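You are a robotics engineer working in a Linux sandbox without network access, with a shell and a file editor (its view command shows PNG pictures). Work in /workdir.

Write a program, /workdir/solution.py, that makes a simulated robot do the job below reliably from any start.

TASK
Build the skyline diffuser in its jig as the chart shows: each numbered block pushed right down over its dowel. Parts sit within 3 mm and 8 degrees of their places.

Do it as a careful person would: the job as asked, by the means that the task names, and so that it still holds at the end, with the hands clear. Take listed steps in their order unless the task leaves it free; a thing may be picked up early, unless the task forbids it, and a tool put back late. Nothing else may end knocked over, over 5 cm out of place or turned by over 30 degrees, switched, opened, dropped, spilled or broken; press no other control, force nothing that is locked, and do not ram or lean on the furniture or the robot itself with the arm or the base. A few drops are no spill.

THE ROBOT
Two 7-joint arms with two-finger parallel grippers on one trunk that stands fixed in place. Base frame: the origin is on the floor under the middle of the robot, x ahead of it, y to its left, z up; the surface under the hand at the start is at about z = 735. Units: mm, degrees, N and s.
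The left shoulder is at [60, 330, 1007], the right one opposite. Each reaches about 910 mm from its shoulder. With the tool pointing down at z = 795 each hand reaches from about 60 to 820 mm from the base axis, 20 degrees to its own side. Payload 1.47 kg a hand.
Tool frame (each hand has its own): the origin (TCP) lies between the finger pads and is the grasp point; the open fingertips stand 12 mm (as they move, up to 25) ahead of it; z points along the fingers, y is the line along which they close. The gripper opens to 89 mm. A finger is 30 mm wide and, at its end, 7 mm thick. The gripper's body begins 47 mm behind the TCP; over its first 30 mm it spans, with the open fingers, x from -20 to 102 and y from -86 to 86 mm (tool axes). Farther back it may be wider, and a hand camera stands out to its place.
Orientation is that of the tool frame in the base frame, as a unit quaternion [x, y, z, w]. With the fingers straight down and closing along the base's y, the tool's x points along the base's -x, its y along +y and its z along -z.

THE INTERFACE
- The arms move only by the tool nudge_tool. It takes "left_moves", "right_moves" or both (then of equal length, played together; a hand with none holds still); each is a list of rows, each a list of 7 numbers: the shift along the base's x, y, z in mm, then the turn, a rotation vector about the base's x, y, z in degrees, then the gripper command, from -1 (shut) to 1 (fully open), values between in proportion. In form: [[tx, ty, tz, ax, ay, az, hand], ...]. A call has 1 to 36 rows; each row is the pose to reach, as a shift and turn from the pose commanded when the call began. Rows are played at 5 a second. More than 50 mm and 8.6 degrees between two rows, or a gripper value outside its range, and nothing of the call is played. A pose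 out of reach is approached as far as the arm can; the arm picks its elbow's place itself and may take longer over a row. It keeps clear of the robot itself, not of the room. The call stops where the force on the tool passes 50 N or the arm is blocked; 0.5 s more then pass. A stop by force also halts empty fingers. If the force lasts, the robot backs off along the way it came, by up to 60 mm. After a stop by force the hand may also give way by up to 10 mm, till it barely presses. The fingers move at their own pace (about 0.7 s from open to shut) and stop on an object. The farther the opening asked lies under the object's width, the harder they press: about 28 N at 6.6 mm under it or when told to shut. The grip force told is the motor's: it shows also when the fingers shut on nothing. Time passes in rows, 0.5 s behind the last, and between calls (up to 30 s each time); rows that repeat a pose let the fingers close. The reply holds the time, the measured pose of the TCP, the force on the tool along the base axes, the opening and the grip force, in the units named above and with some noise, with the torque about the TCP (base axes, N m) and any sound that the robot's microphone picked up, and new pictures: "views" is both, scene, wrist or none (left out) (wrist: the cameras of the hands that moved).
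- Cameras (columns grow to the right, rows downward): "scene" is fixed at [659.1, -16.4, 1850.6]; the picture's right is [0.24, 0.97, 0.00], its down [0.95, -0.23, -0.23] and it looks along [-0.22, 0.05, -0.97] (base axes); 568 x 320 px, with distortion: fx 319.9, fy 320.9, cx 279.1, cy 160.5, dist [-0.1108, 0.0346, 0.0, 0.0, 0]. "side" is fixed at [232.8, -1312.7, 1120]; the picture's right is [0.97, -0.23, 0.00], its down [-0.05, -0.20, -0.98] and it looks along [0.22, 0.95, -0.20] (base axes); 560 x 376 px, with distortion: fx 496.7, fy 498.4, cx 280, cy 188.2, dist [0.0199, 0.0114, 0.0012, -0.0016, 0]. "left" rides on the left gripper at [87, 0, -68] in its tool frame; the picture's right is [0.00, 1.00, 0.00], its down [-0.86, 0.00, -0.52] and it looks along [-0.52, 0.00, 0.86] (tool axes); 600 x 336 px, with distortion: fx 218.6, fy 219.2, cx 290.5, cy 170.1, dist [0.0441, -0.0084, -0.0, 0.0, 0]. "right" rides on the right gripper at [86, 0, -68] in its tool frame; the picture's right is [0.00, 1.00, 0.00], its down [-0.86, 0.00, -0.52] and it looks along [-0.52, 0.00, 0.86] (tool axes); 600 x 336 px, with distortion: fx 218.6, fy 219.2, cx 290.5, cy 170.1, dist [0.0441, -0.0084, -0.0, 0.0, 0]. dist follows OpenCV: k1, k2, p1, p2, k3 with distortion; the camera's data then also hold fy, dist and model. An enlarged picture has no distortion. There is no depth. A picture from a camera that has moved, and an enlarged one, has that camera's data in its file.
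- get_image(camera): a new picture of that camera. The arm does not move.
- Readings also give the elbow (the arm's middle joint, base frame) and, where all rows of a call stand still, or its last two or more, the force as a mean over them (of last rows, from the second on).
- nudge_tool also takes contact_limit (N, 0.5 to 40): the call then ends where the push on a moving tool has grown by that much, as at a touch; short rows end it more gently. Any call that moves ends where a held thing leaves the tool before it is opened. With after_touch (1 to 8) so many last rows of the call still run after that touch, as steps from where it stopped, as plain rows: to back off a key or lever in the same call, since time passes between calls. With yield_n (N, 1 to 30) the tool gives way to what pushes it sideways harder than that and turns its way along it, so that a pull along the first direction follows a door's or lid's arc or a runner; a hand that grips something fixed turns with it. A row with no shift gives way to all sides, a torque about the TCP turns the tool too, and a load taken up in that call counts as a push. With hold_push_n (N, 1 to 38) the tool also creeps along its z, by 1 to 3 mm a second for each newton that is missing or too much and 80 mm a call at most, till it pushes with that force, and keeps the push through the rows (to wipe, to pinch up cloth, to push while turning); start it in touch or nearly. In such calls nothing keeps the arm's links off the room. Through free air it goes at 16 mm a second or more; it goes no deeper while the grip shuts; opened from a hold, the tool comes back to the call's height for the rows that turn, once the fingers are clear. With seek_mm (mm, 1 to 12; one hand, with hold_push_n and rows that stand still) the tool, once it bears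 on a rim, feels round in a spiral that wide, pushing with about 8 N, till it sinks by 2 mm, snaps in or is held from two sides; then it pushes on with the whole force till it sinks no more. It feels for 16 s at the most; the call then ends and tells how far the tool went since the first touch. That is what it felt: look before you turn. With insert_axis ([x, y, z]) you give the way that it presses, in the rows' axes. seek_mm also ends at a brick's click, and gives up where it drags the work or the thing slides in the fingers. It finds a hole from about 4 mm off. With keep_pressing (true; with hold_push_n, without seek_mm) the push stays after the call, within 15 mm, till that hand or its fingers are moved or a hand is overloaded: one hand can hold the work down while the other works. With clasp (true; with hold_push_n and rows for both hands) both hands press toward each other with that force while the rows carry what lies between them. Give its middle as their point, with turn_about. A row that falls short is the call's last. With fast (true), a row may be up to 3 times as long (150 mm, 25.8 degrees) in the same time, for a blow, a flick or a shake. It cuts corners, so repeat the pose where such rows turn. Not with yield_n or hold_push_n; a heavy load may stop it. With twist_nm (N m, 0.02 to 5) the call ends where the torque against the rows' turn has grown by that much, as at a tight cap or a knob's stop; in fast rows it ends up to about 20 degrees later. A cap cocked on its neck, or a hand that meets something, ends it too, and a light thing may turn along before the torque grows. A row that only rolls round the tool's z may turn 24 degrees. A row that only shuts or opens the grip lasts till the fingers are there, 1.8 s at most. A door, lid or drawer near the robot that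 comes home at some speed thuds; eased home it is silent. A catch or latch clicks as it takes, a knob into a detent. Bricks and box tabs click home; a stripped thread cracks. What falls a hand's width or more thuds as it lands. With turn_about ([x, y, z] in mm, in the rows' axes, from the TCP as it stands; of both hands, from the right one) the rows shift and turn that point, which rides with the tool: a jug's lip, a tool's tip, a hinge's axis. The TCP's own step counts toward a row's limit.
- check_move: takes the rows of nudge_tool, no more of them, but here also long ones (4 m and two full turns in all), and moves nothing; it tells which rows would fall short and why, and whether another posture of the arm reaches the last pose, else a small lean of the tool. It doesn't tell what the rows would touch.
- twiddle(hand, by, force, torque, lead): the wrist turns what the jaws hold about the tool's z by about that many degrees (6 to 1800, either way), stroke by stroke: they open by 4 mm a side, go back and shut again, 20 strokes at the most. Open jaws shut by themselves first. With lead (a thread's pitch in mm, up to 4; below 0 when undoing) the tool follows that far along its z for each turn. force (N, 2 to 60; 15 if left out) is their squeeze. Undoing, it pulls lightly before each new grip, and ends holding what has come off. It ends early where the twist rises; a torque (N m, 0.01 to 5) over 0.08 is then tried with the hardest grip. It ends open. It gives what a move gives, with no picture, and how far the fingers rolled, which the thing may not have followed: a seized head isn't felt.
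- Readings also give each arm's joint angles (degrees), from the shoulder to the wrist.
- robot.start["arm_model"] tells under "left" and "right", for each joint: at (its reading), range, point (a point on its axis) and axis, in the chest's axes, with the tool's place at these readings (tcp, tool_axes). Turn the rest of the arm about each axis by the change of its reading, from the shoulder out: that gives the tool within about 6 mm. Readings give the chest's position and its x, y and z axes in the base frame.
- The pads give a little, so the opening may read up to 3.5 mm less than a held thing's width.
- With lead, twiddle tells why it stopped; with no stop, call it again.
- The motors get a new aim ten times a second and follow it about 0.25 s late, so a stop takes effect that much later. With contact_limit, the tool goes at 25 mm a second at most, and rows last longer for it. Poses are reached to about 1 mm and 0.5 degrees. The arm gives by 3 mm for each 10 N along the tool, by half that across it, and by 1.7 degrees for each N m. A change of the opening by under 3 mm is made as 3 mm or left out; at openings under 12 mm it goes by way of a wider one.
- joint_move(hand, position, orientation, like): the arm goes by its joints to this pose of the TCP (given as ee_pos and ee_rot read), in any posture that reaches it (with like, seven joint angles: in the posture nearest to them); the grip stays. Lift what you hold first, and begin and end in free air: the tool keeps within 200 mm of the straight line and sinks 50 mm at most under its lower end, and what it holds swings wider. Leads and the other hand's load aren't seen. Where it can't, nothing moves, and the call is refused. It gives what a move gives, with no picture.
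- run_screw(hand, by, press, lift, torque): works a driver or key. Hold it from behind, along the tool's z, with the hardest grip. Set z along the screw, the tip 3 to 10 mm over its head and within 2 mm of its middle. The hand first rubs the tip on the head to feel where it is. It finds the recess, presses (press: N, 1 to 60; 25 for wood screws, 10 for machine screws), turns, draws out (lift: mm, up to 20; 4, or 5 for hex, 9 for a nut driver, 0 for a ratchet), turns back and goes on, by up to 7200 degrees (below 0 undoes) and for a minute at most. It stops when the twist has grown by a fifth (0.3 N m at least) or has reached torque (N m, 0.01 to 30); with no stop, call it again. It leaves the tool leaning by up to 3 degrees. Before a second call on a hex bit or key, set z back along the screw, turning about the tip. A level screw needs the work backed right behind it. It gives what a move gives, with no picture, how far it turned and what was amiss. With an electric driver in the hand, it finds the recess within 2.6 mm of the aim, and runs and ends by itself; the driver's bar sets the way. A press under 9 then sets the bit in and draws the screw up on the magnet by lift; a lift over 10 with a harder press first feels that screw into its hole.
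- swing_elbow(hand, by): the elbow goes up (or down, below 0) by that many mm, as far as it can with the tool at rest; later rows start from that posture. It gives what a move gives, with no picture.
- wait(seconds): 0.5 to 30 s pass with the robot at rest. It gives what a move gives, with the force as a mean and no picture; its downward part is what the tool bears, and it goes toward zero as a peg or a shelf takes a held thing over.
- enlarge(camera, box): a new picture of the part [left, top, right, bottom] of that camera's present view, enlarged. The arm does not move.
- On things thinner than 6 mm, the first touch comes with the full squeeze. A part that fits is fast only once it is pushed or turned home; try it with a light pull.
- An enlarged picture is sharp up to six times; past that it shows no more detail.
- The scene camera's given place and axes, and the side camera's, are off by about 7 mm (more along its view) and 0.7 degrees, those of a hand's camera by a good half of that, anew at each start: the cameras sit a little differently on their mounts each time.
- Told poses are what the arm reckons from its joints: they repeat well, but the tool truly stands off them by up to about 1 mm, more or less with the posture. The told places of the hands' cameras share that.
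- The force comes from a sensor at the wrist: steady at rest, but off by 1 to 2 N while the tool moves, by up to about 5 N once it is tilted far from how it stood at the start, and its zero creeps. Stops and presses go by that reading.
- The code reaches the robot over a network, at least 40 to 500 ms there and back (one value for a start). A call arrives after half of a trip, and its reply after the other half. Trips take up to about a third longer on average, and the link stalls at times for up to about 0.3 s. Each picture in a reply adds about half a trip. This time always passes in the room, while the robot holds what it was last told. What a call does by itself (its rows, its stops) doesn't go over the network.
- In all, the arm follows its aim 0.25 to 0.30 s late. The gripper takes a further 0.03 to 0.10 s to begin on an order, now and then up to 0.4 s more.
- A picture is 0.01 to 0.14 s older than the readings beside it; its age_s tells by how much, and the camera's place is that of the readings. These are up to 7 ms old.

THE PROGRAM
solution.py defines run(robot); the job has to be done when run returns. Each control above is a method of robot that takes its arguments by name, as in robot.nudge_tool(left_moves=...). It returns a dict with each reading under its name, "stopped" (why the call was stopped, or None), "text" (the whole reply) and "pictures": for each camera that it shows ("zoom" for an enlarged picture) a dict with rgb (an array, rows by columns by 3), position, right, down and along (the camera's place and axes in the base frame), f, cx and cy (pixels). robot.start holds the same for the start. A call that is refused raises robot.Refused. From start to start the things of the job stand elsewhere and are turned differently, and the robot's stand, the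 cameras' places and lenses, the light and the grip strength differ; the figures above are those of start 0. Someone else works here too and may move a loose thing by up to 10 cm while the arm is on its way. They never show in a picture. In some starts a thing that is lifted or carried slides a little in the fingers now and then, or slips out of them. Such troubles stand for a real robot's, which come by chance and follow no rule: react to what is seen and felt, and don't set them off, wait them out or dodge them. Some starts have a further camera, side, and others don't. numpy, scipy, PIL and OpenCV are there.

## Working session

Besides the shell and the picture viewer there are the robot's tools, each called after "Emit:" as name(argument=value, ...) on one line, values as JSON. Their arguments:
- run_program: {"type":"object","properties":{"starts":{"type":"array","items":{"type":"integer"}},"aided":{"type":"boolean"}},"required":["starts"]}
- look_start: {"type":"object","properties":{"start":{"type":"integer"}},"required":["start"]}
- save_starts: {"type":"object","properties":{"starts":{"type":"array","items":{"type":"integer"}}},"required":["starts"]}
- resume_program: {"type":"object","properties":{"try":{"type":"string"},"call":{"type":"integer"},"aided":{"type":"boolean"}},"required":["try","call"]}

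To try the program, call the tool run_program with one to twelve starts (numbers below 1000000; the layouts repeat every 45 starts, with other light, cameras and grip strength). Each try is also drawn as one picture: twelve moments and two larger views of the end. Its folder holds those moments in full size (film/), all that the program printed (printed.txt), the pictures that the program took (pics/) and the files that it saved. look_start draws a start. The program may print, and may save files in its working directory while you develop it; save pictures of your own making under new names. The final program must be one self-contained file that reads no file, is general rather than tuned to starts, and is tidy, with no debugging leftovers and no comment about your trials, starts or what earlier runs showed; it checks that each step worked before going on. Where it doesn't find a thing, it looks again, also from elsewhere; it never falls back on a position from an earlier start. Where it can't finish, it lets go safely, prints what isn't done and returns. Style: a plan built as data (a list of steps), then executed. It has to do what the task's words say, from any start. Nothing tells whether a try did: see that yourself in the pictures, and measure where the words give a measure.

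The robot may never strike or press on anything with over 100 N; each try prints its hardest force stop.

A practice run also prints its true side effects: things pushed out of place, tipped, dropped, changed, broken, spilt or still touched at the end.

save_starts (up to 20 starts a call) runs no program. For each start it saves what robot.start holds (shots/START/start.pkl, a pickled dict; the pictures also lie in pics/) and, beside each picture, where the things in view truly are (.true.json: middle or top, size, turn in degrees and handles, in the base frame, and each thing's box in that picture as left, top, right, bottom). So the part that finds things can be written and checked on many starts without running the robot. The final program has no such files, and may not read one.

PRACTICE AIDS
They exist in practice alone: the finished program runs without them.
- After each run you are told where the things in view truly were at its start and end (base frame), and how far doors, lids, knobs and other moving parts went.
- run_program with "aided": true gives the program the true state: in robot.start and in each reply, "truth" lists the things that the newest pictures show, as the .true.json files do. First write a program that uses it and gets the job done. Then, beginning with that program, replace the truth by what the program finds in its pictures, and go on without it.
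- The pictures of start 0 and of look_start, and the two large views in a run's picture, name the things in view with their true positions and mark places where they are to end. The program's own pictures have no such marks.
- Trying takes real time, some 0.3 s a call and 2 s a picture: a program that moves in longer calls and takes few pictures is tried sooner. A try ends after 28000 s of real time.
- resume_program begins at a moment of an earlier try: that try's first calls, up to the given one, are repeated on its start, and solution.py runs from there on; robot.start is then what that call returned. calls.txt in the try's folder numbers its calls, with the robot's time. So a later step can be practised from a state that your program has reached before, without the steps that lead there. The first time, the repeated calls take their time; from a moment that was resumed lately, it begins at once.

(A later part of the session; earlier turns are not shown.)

```bash
cd /workdir && cat src/10_core.py src/20_view.py
```

```text
"""Builds the skyline diffuser: each numbered block goes over its dowel, as the chart shows.

Units are mm, degrees and N. A pose is a 4 x 4 matrix in the base frame. A block's own frame
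lies in its middle, with z toward its number. The board's frame lies on its top, in the middle
of the dowels, with x away from the brass plate.
"""
import copy
import itertools
from collections import namedtuple

import cv2
import numpy as np
from scipy.optimize import least_squares
from scipy.spatial.transform import Rotation

HANDS = ("left", "right")
NUMBERS = range(1, 13)
TABLE = 735.0
BLOCK_WIDTH = 40.0
BOARD_THICKNESS = 12.0
DOWEL_HEIGHT = 12.0
DOWEL_PITCH = 42.0
# Row by row from the back, each from the left: the order in which the chart is read.
DOWELS = np.array([[(1 - row) * DOWEL_PITCH, (1.5 - column) * DOWEL_PITCH, 0.0]
                   for row in range(3) for column in range(4)])
UP = np.array([0.0, 0.0, 1.0])
FULLY_OPEN = 89.0


class Trouble(Exception):
    """A step could not be done."""


# ---------------------------------------------------------------------------- geometry

def height_of(number):
    return 20.0 + 10.0 * number


def half_size(number):
    return np.array([BLOCK_WIDTH, BLOCK_WIDTH, height_of(number)]) / 2


def frame(position=(0, 0, 0), turn=(0, 0, 0)):
    """The pose with this position and rotation vector."""
    pose = np.eye(4)
    pose[:3, :3] = Rotation.from_rotvec(np.array(turn, float), degrees=True).as_matrix()
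    pose[:3, 3] = position
    return pose


def turn_of(matrix):
    return Rotation.from_matrix(matrix[..., :3, :3]).as_rotvec(degrees=True)


def apply(pose, points):
    return np.asarray(points, float) @ pose[:3, :3].T + pose[:3, 3]


def inverse(pose):
    return np.linalg.inv(pose)


def shifted(pose, shift):
    moved = np.array(pose)
    moved[..., :3, 3] += shift
    return moved


def at_height(pose, z):
    return shifted(pose, UP * (z - pose[2, 3]))


def length(vectors):
    return np.linalg.norm(vectors, axis=-1)


def unit(vectors):
    return vectors / np.maximum(length(vectors), 1e-9)[..., None]


def wrap(angle, period=360.0):
    return (angle + period / 2) % period - period / 2


def bearing(vectors):
    return np.degrees(np.arctan2(vectors[..., 1], vectors[..., 0]))


def lean_of(pose):
    """How far the z of a pose leans from the vertical."""
    return np.degrees(np.arccos(np.clip(pose[2, 2], -1, 1)))


def difference(a, b):
    """Distance and angle between two poses."""
    return length(a[:3, 3] - b[:3, 3]), length(turn_of(a @ inverse(b)))


FINGERS_DOWN = frame(turn=(180, 0, 0))


def tool_pose(position, heading, tilt):
    """Fingers down and camera toward `heading`; a tilt swings the fingers toward the camera."""
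    return frame(position, UP * heading) @ FINGERS_DOWN @ frame(turn=(0, tilt, 0))


def heading_of(poses):
    """The turn of tool poses about the vertical, whatever their tilt."""
    quaternion = Rotation.from_matrix((poses @ FINGERS_DOWN)[..., :3, :3]).as_quat()
    return wrap(2 * np.degrees(np.arctan2(quaternion[..., 2], quaternion[..., 3])))


# ---------------------------------------------------------------------------- the arms

class Stopped(Trouble):
    """A move through free air ended early."""


class Arm:
    """One arm with its gripper. It keeps track of the pose that it was last told."""

    def __init__(self, robot, side):
        self.robot, self.side = robot, side
        self.sign = 1 if side == "left" else -1
        self.shoulder = np.add(robot.start["chest position"],
                               robot.start["arm_model"][side]["point"][0])
        self.note(robot.start)
        self.aim = self.pose
        self.opening = self.width
        self.lens = robot.start["pictures"][side]
        self.mount = inverse(self.pose) @ camera_pose(self.lens)
        self.mount_error = np.eye(4)
        self.board = None
        self.sightings = []

    def note(self, reply):
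        self.pose = frame(reply[self.side + "_ee_pos"])
        self.pose[:3, :3] = Rotation.from_quat(reply[self.side + "_ee_rot"]).as_matrix()
        self.width = reply[self.side + "_gripper_width"]
        self.force = np.array(reply[self.side + "_ft_force"])
        self.roll = self.sign * reply[self.side + "_joint angles"][6]

    def outward(self, poses):
        return bearing(poses[..., :3, 3] - self.shoulder)

    def twist(self, poses):
        """The camera's side against the arm's own direction: about the last joint's angle."""
        return wrap(heading_of(poses) - self.outward(poses))

    def line(self, start, end, pace):
        """Poses from start to end, `pace` apart, that keep off the end stop of the last joint."""
        headings = [self.outward(pose) + self.twist(pose) for pose in (start, end)]
        if abs(self.twist(start)) > 150:
            headings[0] += 360 * round((self.roll - self.twist(start)) / 360)
        if difference(start, end)[1] < 30:
            headings[1] = headings[0] + wrap(headings[1] - headings[0])
        ends = [np.r_[pose[:3, 3], heading, turn_of(inverse(tool_pose(0, heading, 0)) @ pose)]
                for pose, heading in zip((start, end), headings)]
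        change = ends[1] - ends[0]
        turn = abs(change[3]) + length(change[4:]) * (length(change[4:]) > 0)
        count = int(np.ceil(max(length(change[:3]) / pace, turn / 7.5, 1)))
        return [tool_pose(v[:3], v[3], 0) @ frame(turn=v[4:])
                for v in np.linspace(ends[0], ends[1], count + 1)[1:]]

    def route(self, corners, pace=40):
        """Poses from the present aim through the corners, with a pause at each."""
        poses = []
        for start, end in zip([self.aim] + corners, corners):
            if max(difference(start, end)) > 0.05:
                poses += self.line(start, end, pace) + [end]
        return poses or [corners[-1]]

    def rows(self, poses):
        grip = float(np.clip(2 * self.opening / FULLY_OPEN - 1, -1, 1))
        return {self.side + "_moves": [
            [*(pose[:3, 3] - self.aim[:3, 3]).tolist(),
             *turn_of(pose @ inverse(self.aim)).tolist(), grip] for pose in poses]}

    def play(self, poses, **options):
        """Goes through the poses. Returns why the robot stopped short, or None."""
        while poses:
            batch = list(itertools.takewhile(lambda pose: difference(pose, self.aim)[1] < 160,
                                             poses[:36]))
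            poses = poses[len(batch):]
            reply = self.robot.nudge_tool(**self.rows(batch), views="none", **options)
            self.note(reply)
            if reply["stopped"]:
                self.aim = self.pose
                return reply["stopped"]
            self.aim = batch[-1]
        return None

    def go(self, *corners, pace=40):
        """Moves through free air."""
        for route in (corners, corners[-1:]):
            stopped = self.play(self.route(list(route), pace))
            if stopped:
                raise Stopped(stopped)
            off, angle = difference(self.pose, self.aim)
            if off < 1.3 and angle < 1:
                error = turn_of(self.pose @ inverse(self.aim))
                self.aim = (frame(0.7 * self.aim[:3, 3] + 0.3 * self.pose[:3, 3], 0.3 * error)
                            @ shifted(self.aim, -self.aim[:3, 3]))
                return
            self.aim = self.pose
        if off > 4 or angle > 3:
            raise Stopped(f"the {self.side} hand fell short by {off:.0f} mm")

    def set_opening(self, opening):
        self.opening = opening
        self.play([self.aim] * 2)


# ---------------------------------------------------------------------------- pictures

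def camera_pose(picture):
    u, _, v = np.linalg.svd(np.column_stack([picture[axis] for axis in ("right", "down", "along")]))
    pose = frame(picture["position"])
    pose[:3, :3] = u @ v
    return pose


class View:
    """A picture without distortion, and where its camera stood."""

    def __init__(self, picture, mount_error=np.eye(4)):
        self.rgb = np.ascontiguousarray(picture["rgb"])
        self.f, self.middle = picture["f"], np.array([picture["cx"], picture["cy"]]) - 0.5
        self.told = camera_pose(picture)
        self.pose = self.told @ mount_error

    @property
    def eye(self):
        return self.pose[:3, 3]

    def project(self, points, pose=None):
        seen = apply(inverse(self.pose if pose is None else pose), points)
        return self.middle + self.f * seen[..., :2] / np.maximum(seen[..., 2:], 1e-3)

    def rays(self, pixels):
        flat = (np.asarray(pixels, float) - self.middle) / self.f
        return flat @ self.pose[:3, :2].T + self.pose[:3, 2]

    def on_level(self, pixels, z):
        rays = self.rays(pixels)
        return self.eye + rays * (z - self.eye[2]) / rays[..., 2:]

    def shows(self, points, margin=2):
        pixels = self.project(points)
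        return ((pixels > margin) & (pixels < np.array(self.rgb.shape[1::-1]) - 1 - margin)).all(-1)


def sample(image, pixels):
    """The image's values at a two-dimensional array of pixels."""
    pixels = np.asarray(pixels, np.float32)
    return cv2.remap(image, pixels[..., 0], pixels[..., 1], cv2.INTER_LINEAR,
                     borderMode=cv2.BORDER_REPLICATE)


def photograph(arm, around=None):
    """A picture by the hand's camera, of all that it sees or enlarged about some points."""
    rows, columns = arm.lens["rgb"].shape[:2]
    box = np.array([0, 0, columns, rows])
    if around is not None:
        pixels = View(arm.lens).project(around, arm.pose @ arm.mount).reshape(-1, 2)
        middle = (pixels.min(0) + pixels.max(0)) / 2
        half = np.maximum(np.ptp(pixels, axis=0) / 2 + 6, 28)
        middle = np.clip(middle, 28, box[2:] - 28)
        box = np.clip(np.r_[middle - half, middle + half], 0, np.tile(box[2:], 2))
    reply = arm.robot.enlarge(camera=arm.side, box=[int(edge) for edge in box])
    return View(reply["pictures"]["zoom"], arm.mount_error)
```

```bash
cd /workdir && cat src/70_job.py
```

```text
# ---------------------------------------------------------------------------- the job

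SAFE_HEIGHT = 1060.0
# Camera places: x and y from the board's middle (y to the arm's own side), z and the tilt.
TABLE_STATIONS = ((-90, 280, 1150, 31), (60, 280, 1150, 31), (-20, 60, 1150, 31),
                  (-20, 440, 1150, 31), (-200, 150, 1120, 31))
CHART_STATIONS = ((-40, 190, 1150, 60), (-90, 120, 1130, 66), (-40, 330, 1150, 60))
RIM = DISC_RADIUS * CIRCLE[::30] @ np.eye(2, 3)


class Job:
    def __init__(self, robot):
        self.robot = robot
        self.arms = [Arm(robot, side) for side in HANDS]
        self.board = None
        self.room = None
        self.seats = {}
        self.ranges = {}

    # ---- getting about

    def travel(self, arm, end):
        """Takes an empty hand somewhere, the other one out of the way first."""
        for other in self.arms:
            if other is not arm:
                self.park(other)
        self.cross(arm, end)

    def cross(self, arm, end):
        corners = self.room and self.room.way(arm, arm.aim, end, slack=6)
        if not corners:
            z = max(arm.aim[2, 3], end[2, 3])
            corners = [at_height(arm.aim, z), at_height(end, z), end]
        arm.go(*corners)

    def park(self, arm):
        rest = tool_pose((330, arm.sign * 430, 1080), 0, 15)
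        if difference(arm.aim, rest)[0] > 5:
            self.cross(arm, rest)

    def station(self, arm, x, y, z, tilt):
        """Takes a hand's camera to a place over the table."""
        tool = tool_pose((0, 0, 0), 0, tilt)
        eye = at_height(self.board, z)[:3, 3] + (x, arm.sign * y, 0)
        self.travel(arm, shifted(tool, eye - (tool @ arm.mount)[:3, 3]))

    def overhead(self, box):
        return View(self.robot.enlarge(camera="scene", box=[int(edge) for edge in box])["pictures"]["zoom"])

    # ---- finding things

    def find_board(self):
        for arm in self.arms:
            arm.go(at_height(arm.aim, max(SAFE_HEIGHT, arm.aim[2, 3])))
        for x, y in ((480, 300), (560, 180), (420, 180), (620, 320)):
            for arm in self.arms[::-1]:
                arm.go(tool_pose((x, arm.sign * y, SAFE_HEIGHT), 0, 31))
                if self.board is None:
                    self.board = find_board(photograph(arm))
            if self.board is not None:
                return
        raise Trouble("the board was not found")

    def calibrate(self, arm):
        """Looks at the dowels from two sides, and from nearer while the hand rolls about its axis."""
        for tilt, distance in ((24, 205), (16, 230), (30, 240)):
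            aimed = tool_pose(self.board[:3, 3], arm.outward(self.board), tilt)
            for aside, back, roll in ((100, 80, 0), (-100, 80, 0), (0, 0, -100), (0, 0, 0), (0, 0, 100)):
                self.travel(arm, aimed @ frame((0, aside * arm.sign, -distance - back), UP * roll * arm.sign))
                view = photograph(arm, apply(self.board, DOWELS * (1.7, 1.4, 0)))
                pixels = dowel_pixels(view, self.board)
                if pixels is not None:
                    arm.sightings.append(Sighting(True, np.eye(4), 0.5 if back else 0.25,
                                                  DOWEL_MIDDLES, [view], [pixels]))
            if len(arm.sightings) >= 5:
                calibrate(arm, self.board)
                self.board = arm.board
                print(arm.side, "board", arm.board[:3, 3].round(1), turn_of(arm.board).round(2), "mount", arm.mount_error[:3, 3].round(1), turn_of(arm.mount_error).round(2))
                return
        raise Trouble(f"the {arm.side} hand's camera did not make out the dowels")

    def read_chart(self):
        for station, arm in itertools.product(CHART_STATIONS, self.arms[::-1]):
            self.station(arm, *station)
            chart = read_chart(photograph(arm))
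            if chart:
                numbers, pose = chart
                print("chart:", numbers)
                self.seats = {number: frame(dowel + UP * height_of(number) / 2)
                              for number, dowel in zip(numbers, DOWELS)}
                self.room = Room(self.board, pose)
                return
        raise Trouble("the chart could not be read")

    def look(self, view):
        """Notes where the blocks in a picture are. Returns their discs by number."""
        seen = {}
        for disc in upright_blocks(view, white_outlines(view)):
            number, top = disc.number, disc.pose[:3, 3]
            away = length(top - view.eye)
            floors = np.array([0.0])
            if (abs(apply(inverse(self.board), top)[:2]) < (100, 105)).all():
                floors = BOARD_THICKNESS + np.array([0.0, DOWEL_HEIGHT])
            levels = TABLE + floors + height_of(number)
            level = levels[abs(levels - top[2]).argmin()]
            if abs(level - top[2]) > 3 + 0.05 * away:
                continue
            pose = frame(view.on_level(view.project(top), level) - UP * height_of(number) / 2,
                         UP * bearing(disc.pose[:3, 0]))
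            seen[number] = disc
            known = self.room.blocks.get(number)
            if (known is None or away < 1.2 * self.ranges.get(number, np.inf)
                    or difference(known, pose)[0] > 4 + 0.04 * away):
                if known is not None and difference(known, pose)[0] > 8:
                    print("moved", number, known[:3, 3].round(), pose[:3, 3].round(), round(away))
                self.room.blocks[number], self.ranges[number] = pose, away
                if not self.is_seated(number, pose, slack=0.03 * away):
                    self.room.seated.discard(number)
        return seen

    def is_seated(self, number, pose, slack=0.0):
        own = inverse(self.board @ self.seats[number]) @ pose
        return (length(own[:3, 3]) < 3 + slack and lean_of(own) < 5
                and abs(wrap(bearing(own[:3, 0]), 90)) < 8)

    def find_blocks(self):
        for station_pair in (TABLE_STATIONS[:2], TABLE_STATIONS[2:]):
            for arm, station in itertools.product(self.arms[::-1], station_pair):
                if len(self.room.blocks) < len(NUMBERS):
                    self.station(arm, *station)
                    self.look(photograph(arm))
        missing = sorted(set(NUMBERS) - set(self.room.blocks))
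        if missing:
            raise Trouble(f"blocks {missing} were not found")
        if not self.room.spots:
            self.room.mark_spots()

    # ---- handling blocks

    def sight(self, arm, number):
        """A close look at a block where it should be: the picture, and its disc or None."""
        view = photograph(arm, top_corners(number, self.room.blocks[number], 12))
        self.ranges.pop(number, None)
        return view, self.look(view).get(number)

    def sight_held(self, arm, number, held):
        view = photograph(arm, top_corners(number, arm.pose @ held, 8))
        return view, held_disc(view, number, view.told @ inverse(arm.mount), held)

    def take(self, move):
        """Grips a block. Returns its pose in the tool's frame, or None if it needs a new plan."""
        number, arm, room = move.number, move.arm, self.room
        planned = room.blocks[number]
        arm.opening = OPENING
        hover = shifted(planned @ move.grip, UP * HOVER)
        self.travel(arm, hover)
        self.look(photograph(arm))
        if difference(room.blocks[number], planned)[0] > 12:
            return None
        above, disc_above = self.sight(arm, number)
        if disc_above is None:
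            del room.blocks[number]
            return None
        pose = room.blocks[number]
        grasp = pose @ move.grip
        if difference(pose, planned)[1] > 15 or not room.admits(arm, grasp, number):
            return None
        arm.go(shifted(grasp, UP * 50), grasp, pace=15)
        before, disc_before = self.sight_held(arm, number, inverse(move.grip))
        if disc_before is None or length((disc_before.pose - disc_above.pose)[:3, 3]) > 6:
            print("not between the fingers", number)
            arm.go(hover)
            return None
        arm.set_opening(0)
        after, disc_after = self.sight_held(arm, number, inverse(move.grip))
        if abs(arm.width - BLOCK_WIDTH) > 3 or disc_after is None:
            print("width", arm.width)
            arm.set_opening(OPENING)
            arm.go(hover)
            return None

        rims = [view.project(disc.pose[:3, 3] + RIM) for view, disc in
                ((above, disc_above), (before, disc_before), (after, disc_after))]
        tool = after.told @ inverse(arm.mount)
        centred = tool @ frame(apply(inverse(tool), disc_after.pose[:3, 3]) * (1, 0, 1))
        arm.sightings += [
            Sighting(False, frame(apply(pose, UP * height_of(number) / 2)), (5, 5, 0.5), RIM, [above, before], rims[:2]),
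            Sighting(False, centred, (5, 0.25, 5), RIM @ tool[:3, :3], [after], rims[2:])]
        in_camera = inverse(after.pose) @ disc_after.pose
        calibrate(arm, arm.board)
        self.first = arm.mount @ arm.mount_error @ in_camera
        held = frame(turn=UP[[0, 2, 1]] * turn_of(inverse(tool) @ pose @ move.grip)) @ inverse(move.grip)
        top = apply(held, UP * height_of(number) / 2)
        rise = apply(pose, UP * height_of(number) / 2)[2] - apply(tool, self.first[:3, 3])[2]
        held = shifted(held, (self.first[:3, 3] + rise * tool[2, :3] - top) * (1, 0, 1))
        print(f"  held {(held - inverse(move.grip))[:3, 3].round(1)} rise {rise:.1f} y {self.first[1, 3]:.1f} board {arm.board[:3, 3].round(1)}")
        return held

    def recheck(self, arm, number, held):
        """The pose of the held block in the tool's frame, after any slide."""
        if abs(arm.width - BLOCK_WIDTH) > 3:
            raise Stopped(f"block {number} left the fingers")
        view, disc = self.sight_held(arm, number, held)
        if disc is None:
            print("  disc not seen")
            return held
        now = arm.mount @ inverse(view.told) @ disc.pose
        angle = np.degrees(np.cross(self.first[:3, 2], now[:3, 2])[1])
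        if length((now - self.first)[:3, 3]) < 0.8 and abs(angle) < 1:
            return held
        print(f"  slid {(now - self.first)[:3, 3].round(1)} {angle:.1f} width {arm.width}")
        change = frame(now[:3, 3] * (1, 0, 1), (0, angle, 0)) @ frame(self.first[:3, 3] * (-1, 0, -1))
        self.first = now
        return change @ held

    def insert(self, arm, number, goal, held):
        """Lowers a held block over its dowel. Returns whether it went right down."""
        tops, aways = [], []
        for other in self.room.seated:
            apart = (self.seats[number] - self.seats[other])[:3, 3] * (1, 1, 0)
            if length(apart) < 1.5 * DOWEL_PITCH:
                tops.append(height_of(other))
                aways.append(self.board[:3, :3] @ apart / DOWEL_PITCH / (1 if length(apart) < 50 else 3))
        tops, aways = np.array(tops), np.reshape(aways, (-1, 3))
        bias = 1.5 * np.clip(aways.sum(0), -1, 1)

        def rise():
            return (arm.pose @ held)[2, 3] - goal[2, 3]

        def report(what):
            print(f"  {what}: rise {rise():.1f} off {((arm.pose @ held)[:2, 3] - goal[:2, 3]).round(1)}")

        arm.go(shifted(goal @ inverse(held), bias + UP * min(rise(), max([*tops, 14]) + 12)), pace=20)
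        for attempt in range(6):
            held = self.recheck(arm, number, held)
            seat = goal @ inverse(held)
            corners = [shifted(seat, UP * z + (bias if z > 20 else 0))
                       for z in (rise(), 22, 16, -8) if z <= rise()]
            arm.play(arm.route(corners, pace=5), contact_limit=12)
            report("insert")
            if 1.5 < rise() < DOWEL_HEIGHT + 4:
                arm.play(arm.route([shifted(seat, -UP * 8)], pace=3), contact_limit=15)
                report("again")
            if rise() > 1.5:
                held = self.recheck(arm, number, held)
            if 2.5 < rise() < DOWEL_HEIGHT + 4:
                arm.play([arm.aim] * 3, hold_push_n=15, seek_mm=5, insert_axis=[0, 0, -1])
                arm.aim = arm.pose
                held = self.recheck(arm, number, held)
                report("seek")
            if rise() < 2.5:
                return True
            bias = bias + 1.2 * aways[abs(tops - rise()) < 4].sum(0)
            arm.go(shifted(arm.aim, UP * 12))
        return False

    def make(self, move):
        """Carries a move out, as far as things are as they were when it was chosen."""
        number, arm, room = move.number, move.arm, self.room
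        held = self.take(move)
        if held is None:
            return
        seating = self.is_seated(number, move.goal)
        goal = arm.board @ inverse(self.board) @ move.goal if seating else move.goal
        way = room.way(arm, arm.aim, goal @ inverse(held), number, held, slack=6)
        if way is None:
            raise Trouble("no way")
        try:
            arm.go(*way[:2], pace=30)
            if seating:
                if not self.insert(arm, number, goal, held):
                    raise Trouble("not inserted")
            else:
                tool = goal @ inverse(self.recheck(arm, number, held))
                arm.go(shifted(tool, UP * 10), pace=20)
                arm.play(arm.route([shifted(tool, -UP * 6)], pace=4), contact_limit=5)
        except Stopped as e:
            print("DROP", number, e, arm.pose[:3, 3].round(), "from", room.blocks[number][:3, 3].round(), "to", goal[:3, 3].round())
            here = arm.pose[:3, 3].copy()
            arm.opening = FULLY_OPEN
            for x, y in ((0, 0), (-130, -130), (-130, 130), (110, 130), (110, -130)):
                tool = tool_pose((0, 0, 0), 0, 31 - x / 6)
                eye = here * (1, 1, 0) + (x, y, 1060)
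                tool = shifted(tool, eye - (tool @ arm.mount)[:3, 3])
                if reaches(arm, tool):
                    self.cross(arm, tool)
                    photograph(arm, here * (1, 1, 0) + [(-120, -120, TABLE), (120, 120, TABLE)])
            raise
        arm.set_opening(OPENING)
        room.blocks[number] = goal
        arm.go(shifted(arm.aim, UP * HOVER), pace=20)
        view, disc = self.sight(arm, number)
        if disc is None:
            del room.blocks[number]
        else:
            pose = room.blocks[number]
            print(f"  {number} is off by {(pose - goal)[:2, 3].round(1)} {apply(inverse(goal), disc.pose[:3, 3])[2] - height_of(number) / 2:.1f} {turn_of(pose @ inverse(goal))[2]:.1f}")
            if seating and self.is_seated(number, pose, slack=2):
                room.seated.add(number)
                arm.sightings.append(Sighting(True, self.seats[number] @ frame(UP * height_of(number) / 2), 0.6,
                                              RIM, [view], [view.project(disc.pose[:3, 3] + RIM)]))

    def seat(self, number):
        for _ in range(10):
            if number in self.room.seated:
                return
            self.find_blocks()
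            move = next_move(self.room, self.arms, number, self.board @ self.seats[number])
            if move is None:
                raise Trouble(f"no way was found to bring block {number} to its dowel")
            print(f"move {move.number} {move.arm.side} tilt {np.degrees(np.arcsin(move.grip[2, 0])):.0f} cost {move.cost:.0f}")
            self.make(move)
        raise Trouble(f"block {number} did not go down over its dowel")

    def clear_hands(self):
        for arm in self.arms:
            self.park(arm)


def run(robot):
    job = Job(robot)
    plan = [("find the board", job.find_board, ())]
    plan += [(f"set up the {arm.side} camera", job.calibrate, (arm,)) for arm in job.arms]
    plan += [("read the chart", job.read_chart, ()), ("find the blocks", job.find_blocks, ())]
    plan += [(f"seat block {number}", job.seat, (number,)) for number in NUMBERS]
    plan += [("take the hands away", job.clear_hands, ())]
    for index, (name, step, arguments) in enumerate(plan):
        try:
            step(*arguments)
        except Trouble as trouble:
            print(f"Stopped: {trouble}. Not done:", ", ".join(name for name, _, _ in plan[index:]))
            return
```

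```bash
cd /workdir && cat src/30_board.py src/40_disc.py src/45_chart.py src/47_held.py
```

```text
# ---------------------------------------------------------------------------- the board

DOWEL_MIDDLES = DOWELS + UP * 3.6


def dowel_spots(view):
    """Pixels of the small bright things on a dark ground, at the size that dowels have."""
    level = TABLE + BOARD_THICKNESS + DOWEL_MIDDLES[0, 2]
    x, y = np.meshgrid(np.arange(150, 1000, 0.7), np.arange(-750, 750, 0.7))
    ground = np.dstack([x, y, np.full(x.shape, level)])
    red = sample(view.rgb[..., 0], view.project(ground))
    behind = cv2.morphologyEx(red, cv2.MORPH_OPEN, np.ones((29, 29), np.uint8)).astype(float)
    peak = cv2.dilate(red, np.ones((21, 21), np.uint8)).astype(float)
    bright = (red > 0.72 * behind + 0.28 * peak) & (peak > 1.8 * behind + 20)
    _, _, stats, middles = cv2.connectedComponentsWithStats(bright.astype(np.uint8))
    area, width, depth = (stats[:, [4, 2, 3]] * [0.49, 0.7, 0.7]).T
    fits = (area > 45) & (area < 300) & (area > 0.5 * width * depth) & (abs(width - depth) < 14)
    spots = np.column_stack([middles[fits] * 0.7 + [150, -750], np.full(fits.sum(), level)])
    return spots[view.shows(spots, 7 * view.f / (view.eye[2] - level))]


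def match_dowels(spots, board, reach):
    """For each dowel its nearest spot, and whether that is within reach."""
    apart = length(apply(board, DOWEL_MIDDLES)[:, None, :2] - spots[:, :2])
    return spots[apart.argmin(1)], apart.min(1) < reach


def find_board(view):
    """The board's rough pose from its twelve dowels and its brass plate, or None."""
    spots = dowel_spots(view)
    for a, b in itertools.permutations(spots, 2):
        if abs(length(a - b) - 3 * DOWEL_PITCH) > 7:
            continue
        board = frame((a + b) / 2 * [1, 1, 0] + UP * (TABLE + BOARD_THICKNESS),
                      UP * (bearing(a - b) - 90))
        plate = apply(board, [[(x, y, 0) for x in range(-82, -73, 2) for y in range(-28, 29, 4)]])
        if match_dowels(spots, board, 5)[1].sum() >= 11 and view.shows(plate).all():
            red, _, blue = sample(view.rgb, view.project(plate))[0].mean(0)
            if red > 1.6 * blue + 10:
                return board
    return None


# Points that a hand's camera saw, in one picture or more. They are given in the frame `origin`,
# which lies in the board's frame or the base's, and which may be off by about `doubt`.
Sighting = namedtuple("Sighting", "on_board origin doubt points views pixels")


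def dowel_pixels(view, board):
    """The pixel of each dowel of a roughly known board (NaN where hidden), or None."""
    spots = dowel_spots(view)
    shifts = (spots[:, None] - apply(board, DOWEL_MIDDLES)).reshape(-1, 3)
    matches = [match_dowels(spots, shifted(board, shift), 5) for shift in shifts if length(shift) < 30]
    nearest, found = max(matches, key=lambda match: match[1].sum(), default=(None, []))
    return np.where(found[:, None], view.project(nearest), np.nan) if sum(found) >= 10 else None


def calibrate(arm, board):
    """Fits a hand camera's true seat, and the board as that hand reckons it, to its sightings."""
    def unpack(values):
        return frame(values[:3], values[3:6]), board @ frame(values[6:9], UP * values[9])

    def misses(values):
        mount_error, fitted = unpack(values)
        parts = [values[:3] / 3, values[3:6] / 0.35, [fitted[2, 3] - TABLE - BOARD_THICKNESS]]
        for sighting, sway in zip(arm.sightings, values[10:].reshape(-1, 3)):
            origin = fitted @ sighting.origin if sighting.on_board else sighting.origin
            points = apply(origin, sighting.points + sway)
            parts += [sway / sighting.doubt] + [
                (view.project(points, view.told @ mount_error) - pixels).ravel() * 2000 / view.f
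                for view, pixels in zip(sighting.views, sighting.pixels)]
        return np.nan_to_num(np.concatenate(parts))

    fit = least_squares(misses, np.zeros(10 + 3 * len(arm.sightings)))
    fit = least_squares(misses, fit.x, loss="soft_l1", ftol=1e-4)
    arm.mount_error, arm.board = unpack(fit.x)


# ---------------------------------------------------------------------------- numbered discs

DISC_RADIUS = 14.17
ANGLES = np.radians(np.arange(0, 360, 3))
CIRCLE = np.column_stack([np.cos(ANGLES), np.sin(ANGLES)])
RINGS = np.linspace(0.05, 0.85, 17)
POLAR = RINGS[:, None, None] * CIRCLE
# The printed digits 0 to 9, as 20 rows of 16 dots.
DIGITS = (
    "07e00ff01ff83c3c381c381c381e781e781e781e781e781e381e381e381c381c3c3c1ff80ff007e0",
    "03c00fc01fc03fc031c001c001c001c001c001c001c001c001c001c001c001c001c007e03ffe3ffe",
    "07e01ff83ff83c3c781c001c003c003c007800f801f003e007800f001e003c007c007ffe7ffe7ffc",
    "0fe01ff03ff8783c703c003c003c003803f003e003f00078003c001c001e781c783c3ffc1ff807e0",
    "00f800f801f801f803f8073806380e381c381838383870387038ffffffffffff0038003800380038",
    "3ffc3ffc3c0038003800380038003bf03ff87e7c383c001e001e001e001e701e783c3ffc1ff007c0",
    "07e00ff01ff83c3c38107800780070c073f07ff87c3c783c781c781c781c381c3c3c1ff80ff807e0",
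    "7ffe7ffe7ffe001c003c0038007000f000e001e001c003c003800780078007000f000f000f000f00",
    "07c01ff03e78383c781c781c381c3c381ff00ff01ef0383c781c701e701e781c781c3e781ff007c0",
    "0fc01ff03ff87838783c703c701c701c783c783c3ffc1fdc0f1c001c001c003c38783ff81ff00fc0",
)

Disc = namedtuple("Disc", "number pose match")


def ellipse_points(ellipse):
    middle, axes, angle = ellipse
    return middle + (CIRCLE * axes / 2) @ frame(turn=UP * angle)[:2, :2].T


def off_ellipse(points, ellipse):
    """How far outside of an ellipse points lie, in pixels."""
    middle, axes, angle = ellipse
    own = (points - middle) @ frame(turn=UP * angle)[:2, :2]
    return length(own) * (1 - 1 / np.maximum(length(own / axes * 2), 1e-6))


def peak_of(scores):
    """Where each row has its greatest value, between the columns."""
    column = scores[:, 1:-1].argmax(1) + 1
    before, at, after = (scores[np.arange(len(scores)), column + step] for step in (-1, 0, 1))
    return column + np.clip(0.5 * (before - after) / np.minimum(before - 2 * at + after, -1e-6), -1, 1)


def white_outlines(view):
    """The outlines of all white ellipses, as pixels."""
    red, _, blue = cv2.split(cv2.GaussianBlur(view.rgb.astype(np.float32), (0, 0), 0.6))
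    masks = [blue > level for level in np.geomspace(18, 240, 32)]
    masks += [blue > ratio * red + 4 for ratio in (0.35, 0.45, 0.55, 0.65, 0.75)]
    ellipses = []
    for mask in masks:
        contours, tree = cv2.findContours(mask.astype(np.uint8), cv2.RETR_CCOMP, cv2.CHAIN_APPROX_NONE)
        for contour, (_, _, _, parent) in zip(contours, tree[0] if contours else []):
            if parent >= 0 or len(contour) < 30:
                continue
            points = contour[:, 0].astype(np.float32)
            ellipse = cv2.fitEllipse(points)
            short, long = sorted(ellipse[1])
            if short > max(8, 0.2 * long):
                rough = np.percentile(abs(off_ellipse(points, ellipse)), 90)
                if rough < 0.55 + 0.012 * short:
                    ellipses.append((rough / short, ellipse))
    outlines = []
    for _, ellipse in sorted(ellipses, key=lambda pair: pair[0]):
        middle, short = np.array(ellipse[0]), min(ellipse[1])
        if any(length(outline.mean(0) - middle) < short / 3 for outline in outlines):
            continue
        rough = ellipse_points(ellipse)
        outward = unit(rough - middle)
        steps = np.linspace(-1, 1, 21) * (2 + 0.03 * short)
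        profiles = sample(blue, rough[:, None] + steps[:, None] * outward[:, None])
        drop = cv2.GaussianBlur(-np.gradient(profiles, axis=1), (0, 0), 1.5)
        outline = rough + outward * np.interp(peak_of(drop), range(21), steps)[:, None]
        misses = abs(off_ellipse(outline, cv2.fitEllipse(outline.astype(np.float32))))
        if np.median(misses) < 0.3 + 0.01 * short:
            outlines.append(outline[misses <= 3 * np.median(misses)])
    return outlines


def circle_normals(rays):
    """The two ways in which a circle can face whose outline lies on these rays."""
    x, y, z = unit(rays).T
    a, b, c, d, e, f = np.linalg.svd(np.column_stack(
        [x * x, y * y, z * z, 2 * x * y, 2 * x * z, 2 * y * z]), full_matrices=False)[2][-1]
    cone = np.array([[a, d, e], [d, b, f], [e, f, c]])
    (low, middle, high), axes = np.linalg.eigh(-cone * np.sign(np.linalg.det(cone)))
    along = axes[:, 0] * -np.sign(axes[:, 0] @ rays.mean(0)) * np.sqrt((middle - low) / (high - low))
    across = axes[:, 2] * np.sqrt((high - middle) / (high - low))
    return [along + across, along - across]


def circle_facing(rays, normal):
    """A circle of radius 1 with this normal: its pose from the eye, and how unround it is."""
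    pose = np.eye(4)
    pose[:3, :3] = Rotation.align_vectors([normal], [UP])[0].as_matrix()
    own = rays @ pose[:3, :3]
    flat = own[:, :2] / np.maximum(-own[:, 2:], 1e-3)
    middle = np.linalg.lstsq(np.column_stack([2 * flat, np.ones(len(flat))]),
                             (flat ** 2).sum(1), rcond=None)[0][:2]
    radii = length(flat - middle)
    pose[:3, 3] = pose[:3, :3] @ np.r_[middle, -1] / radii.mean()
    return pose, radii.std() / radii.mean()


def normalised(ink):
    weights = np.broadcast_to(RINGS[:, None], ink.shape)
    ink = (ink - np.average(ink, weights=weights)) * np.sqrt(weights)
    return ink / max(np.linalg.norm(ink), 1e-9)


def print_of(number, size, rise, underlined):
    """The ink of a number on its disc, ring by ring."""
    dots = np.hstack([np.unpackbits(bytearray.fromhex(DIGITS[int(digit)])).reshape(20, 16)
                      for digit in str(number)])
    dots = np.pad(dots, 1).astype(np.float32)
    x, y = np.meshgrid(np.linspace(-1, 1, 101), np.linspace(-1, 1, 101))
    dot = 0.062 * size * (0.72 if number > 9 else 1)
    ink = sample(dots, np.dstack([x, rise - y]) / dot + (np.array(dots.shape[::-1]) - 1) / 2)
    if underlined:
        ink[(abs(x) < 0.38) & (abs(y + 0.64) < 0.05)] = 1
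    return normalised(sample(cv2.GaussianBlur(ink, (0, 0), 2), 50 + 50 * POLAR))


BLOCK_PRINTS = np.array([print_of(number, 0.88, 0.1, True) for number in NUMBERS])
CHART_PRINTS = np.array([print_of(number, 1.0, 0.0, False) for number in NUMBERS])


def read_disc(view, outline, normal, radius, prints):
    """The disc with this outline, given how it faces. Its y is the upright of its number."""
    pose, unround = circle_facing(view.rays(outline), normal)
    pose[:3, 3] = view.eye + radius * pose[:3, 3]
    pixels = view.project(apply(pose, radius * POLAR @ np.eye(2, 3)))
    ink = normalised(-sample(view.rgb[..., 1], pixels).astype(float))
    matches = np.fft.irfft((np.fft.rfft(ink) * np.fft.rfft(prints).conj()).sum(1))
    best = matches.max(1).argmax()
    step = peak_of(np.pad(matches[[best]], [(0, 0), (1, 1)], "wrap"))[0] - 1
    return Disc(NUMBERS[best], pose @ frame(turn=UP * step * 360 / len(ANGLES)),
                matches.max() - 3 * unround)


def upright_blocks(view, outlines):
    """The discs of the blocks that stand upright, placed by their size in the picture."""
    discs = [read_disc(view, outline, UP, DISC_RADIUS, BLOCK_PRINTS) for outline in outlines]
    return [disc for disc in discs if disc.match > 0.78]


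# ---------------------------------------------------------------------------- the chart

CHART_DISC_RADIUS = 24.4
CHART_CELLS = DOWELS[:, [1, 0, 2]] / DOWEL_PITCH * [-64.5, 69.5, 0]


def read_chart(view):
    """The chart's numbers in reading order and the pose of their grid, or None."""
    discs = {}
    for outline in white_outlines(view):
        disc = max((read_disc(view, outline, normal, CHART_DISC_RADIUS, CHART_PRINTS)
                    for normal in circle_normals(view.rays(outline))), key=lambda d: d.match)
        if disc.match > 0.75 and disc.match > getattr(discs.get(disc.number), "match", 0):
            discs[disc.number] = disc
    if len(discs) < len(NUMBERS):
        return None
    pixels = np.array([view.project(discs[number].pose[:3, 3]) for number in NUMBERS])
    right = unit(sum(view.project(apply(disc.pose, (10, 0, 0))) - view.project(disc.pose[:3, 3])
                     for disc in discs.values()))
    rows = np.argsort(pixels @ [-right[1], right[0]]).reshape(3, 4)
    order = np.concatenate([row[np.argsort(pixels[row] @ right)] for row in rows])

    def unpack(values):
        return frame(values[:3], UP * values[3]) @ frame(turn=(values[4], 0, 0))

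    middle = np.median([disc.pose[:3, 3] for disc in discs.values()], axis=0)
    fit = least_squares(
        lambda values: (view.project(apply(unpack(values), CHART_CELLS)) - pixels[order]).ravel(),
        [*middle, bearing(middle) - 90, 60])
    if abs(fit.fun).max() > 6 * view.f / length(middle - view.eye):
        return None
    return [NUMBERS[index] for index in order], unpack(fit.x)


# ---------------------------------------------------------------------------- a block in the hand

def top_corners(number, pose, margin=0.0):
    return apply(pose, [np.multiply((x, y, 1), half_size(number) + [margin, margin, 0])
                        for x in (-1, 1) for y in (-1, 1)])


def held_disc(view, number, tool, held):
    """The disc of a block between the fingers, where it can only have turned about the tool's y."""
    angles = np.arange(-30, 30, 0.1)
    normals = [(tool @ frame(turn=(0, angle, 0)) @ held)[:3, 2] for angle in angles]
    for outline in white_outlines(view):
        rays = view.rays(outline)
        misfits = [circle_facing(rays, normal)[1] for normal in normals] + 1e-5 * abs(angles)
        disc = read_disc(view, outline, normals[misfits.argmin()], DISC_RADIUS, BLOCK_PRINTS)
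        if disc.number == number and disc.match > 0.7:
            return disc
    return None
```

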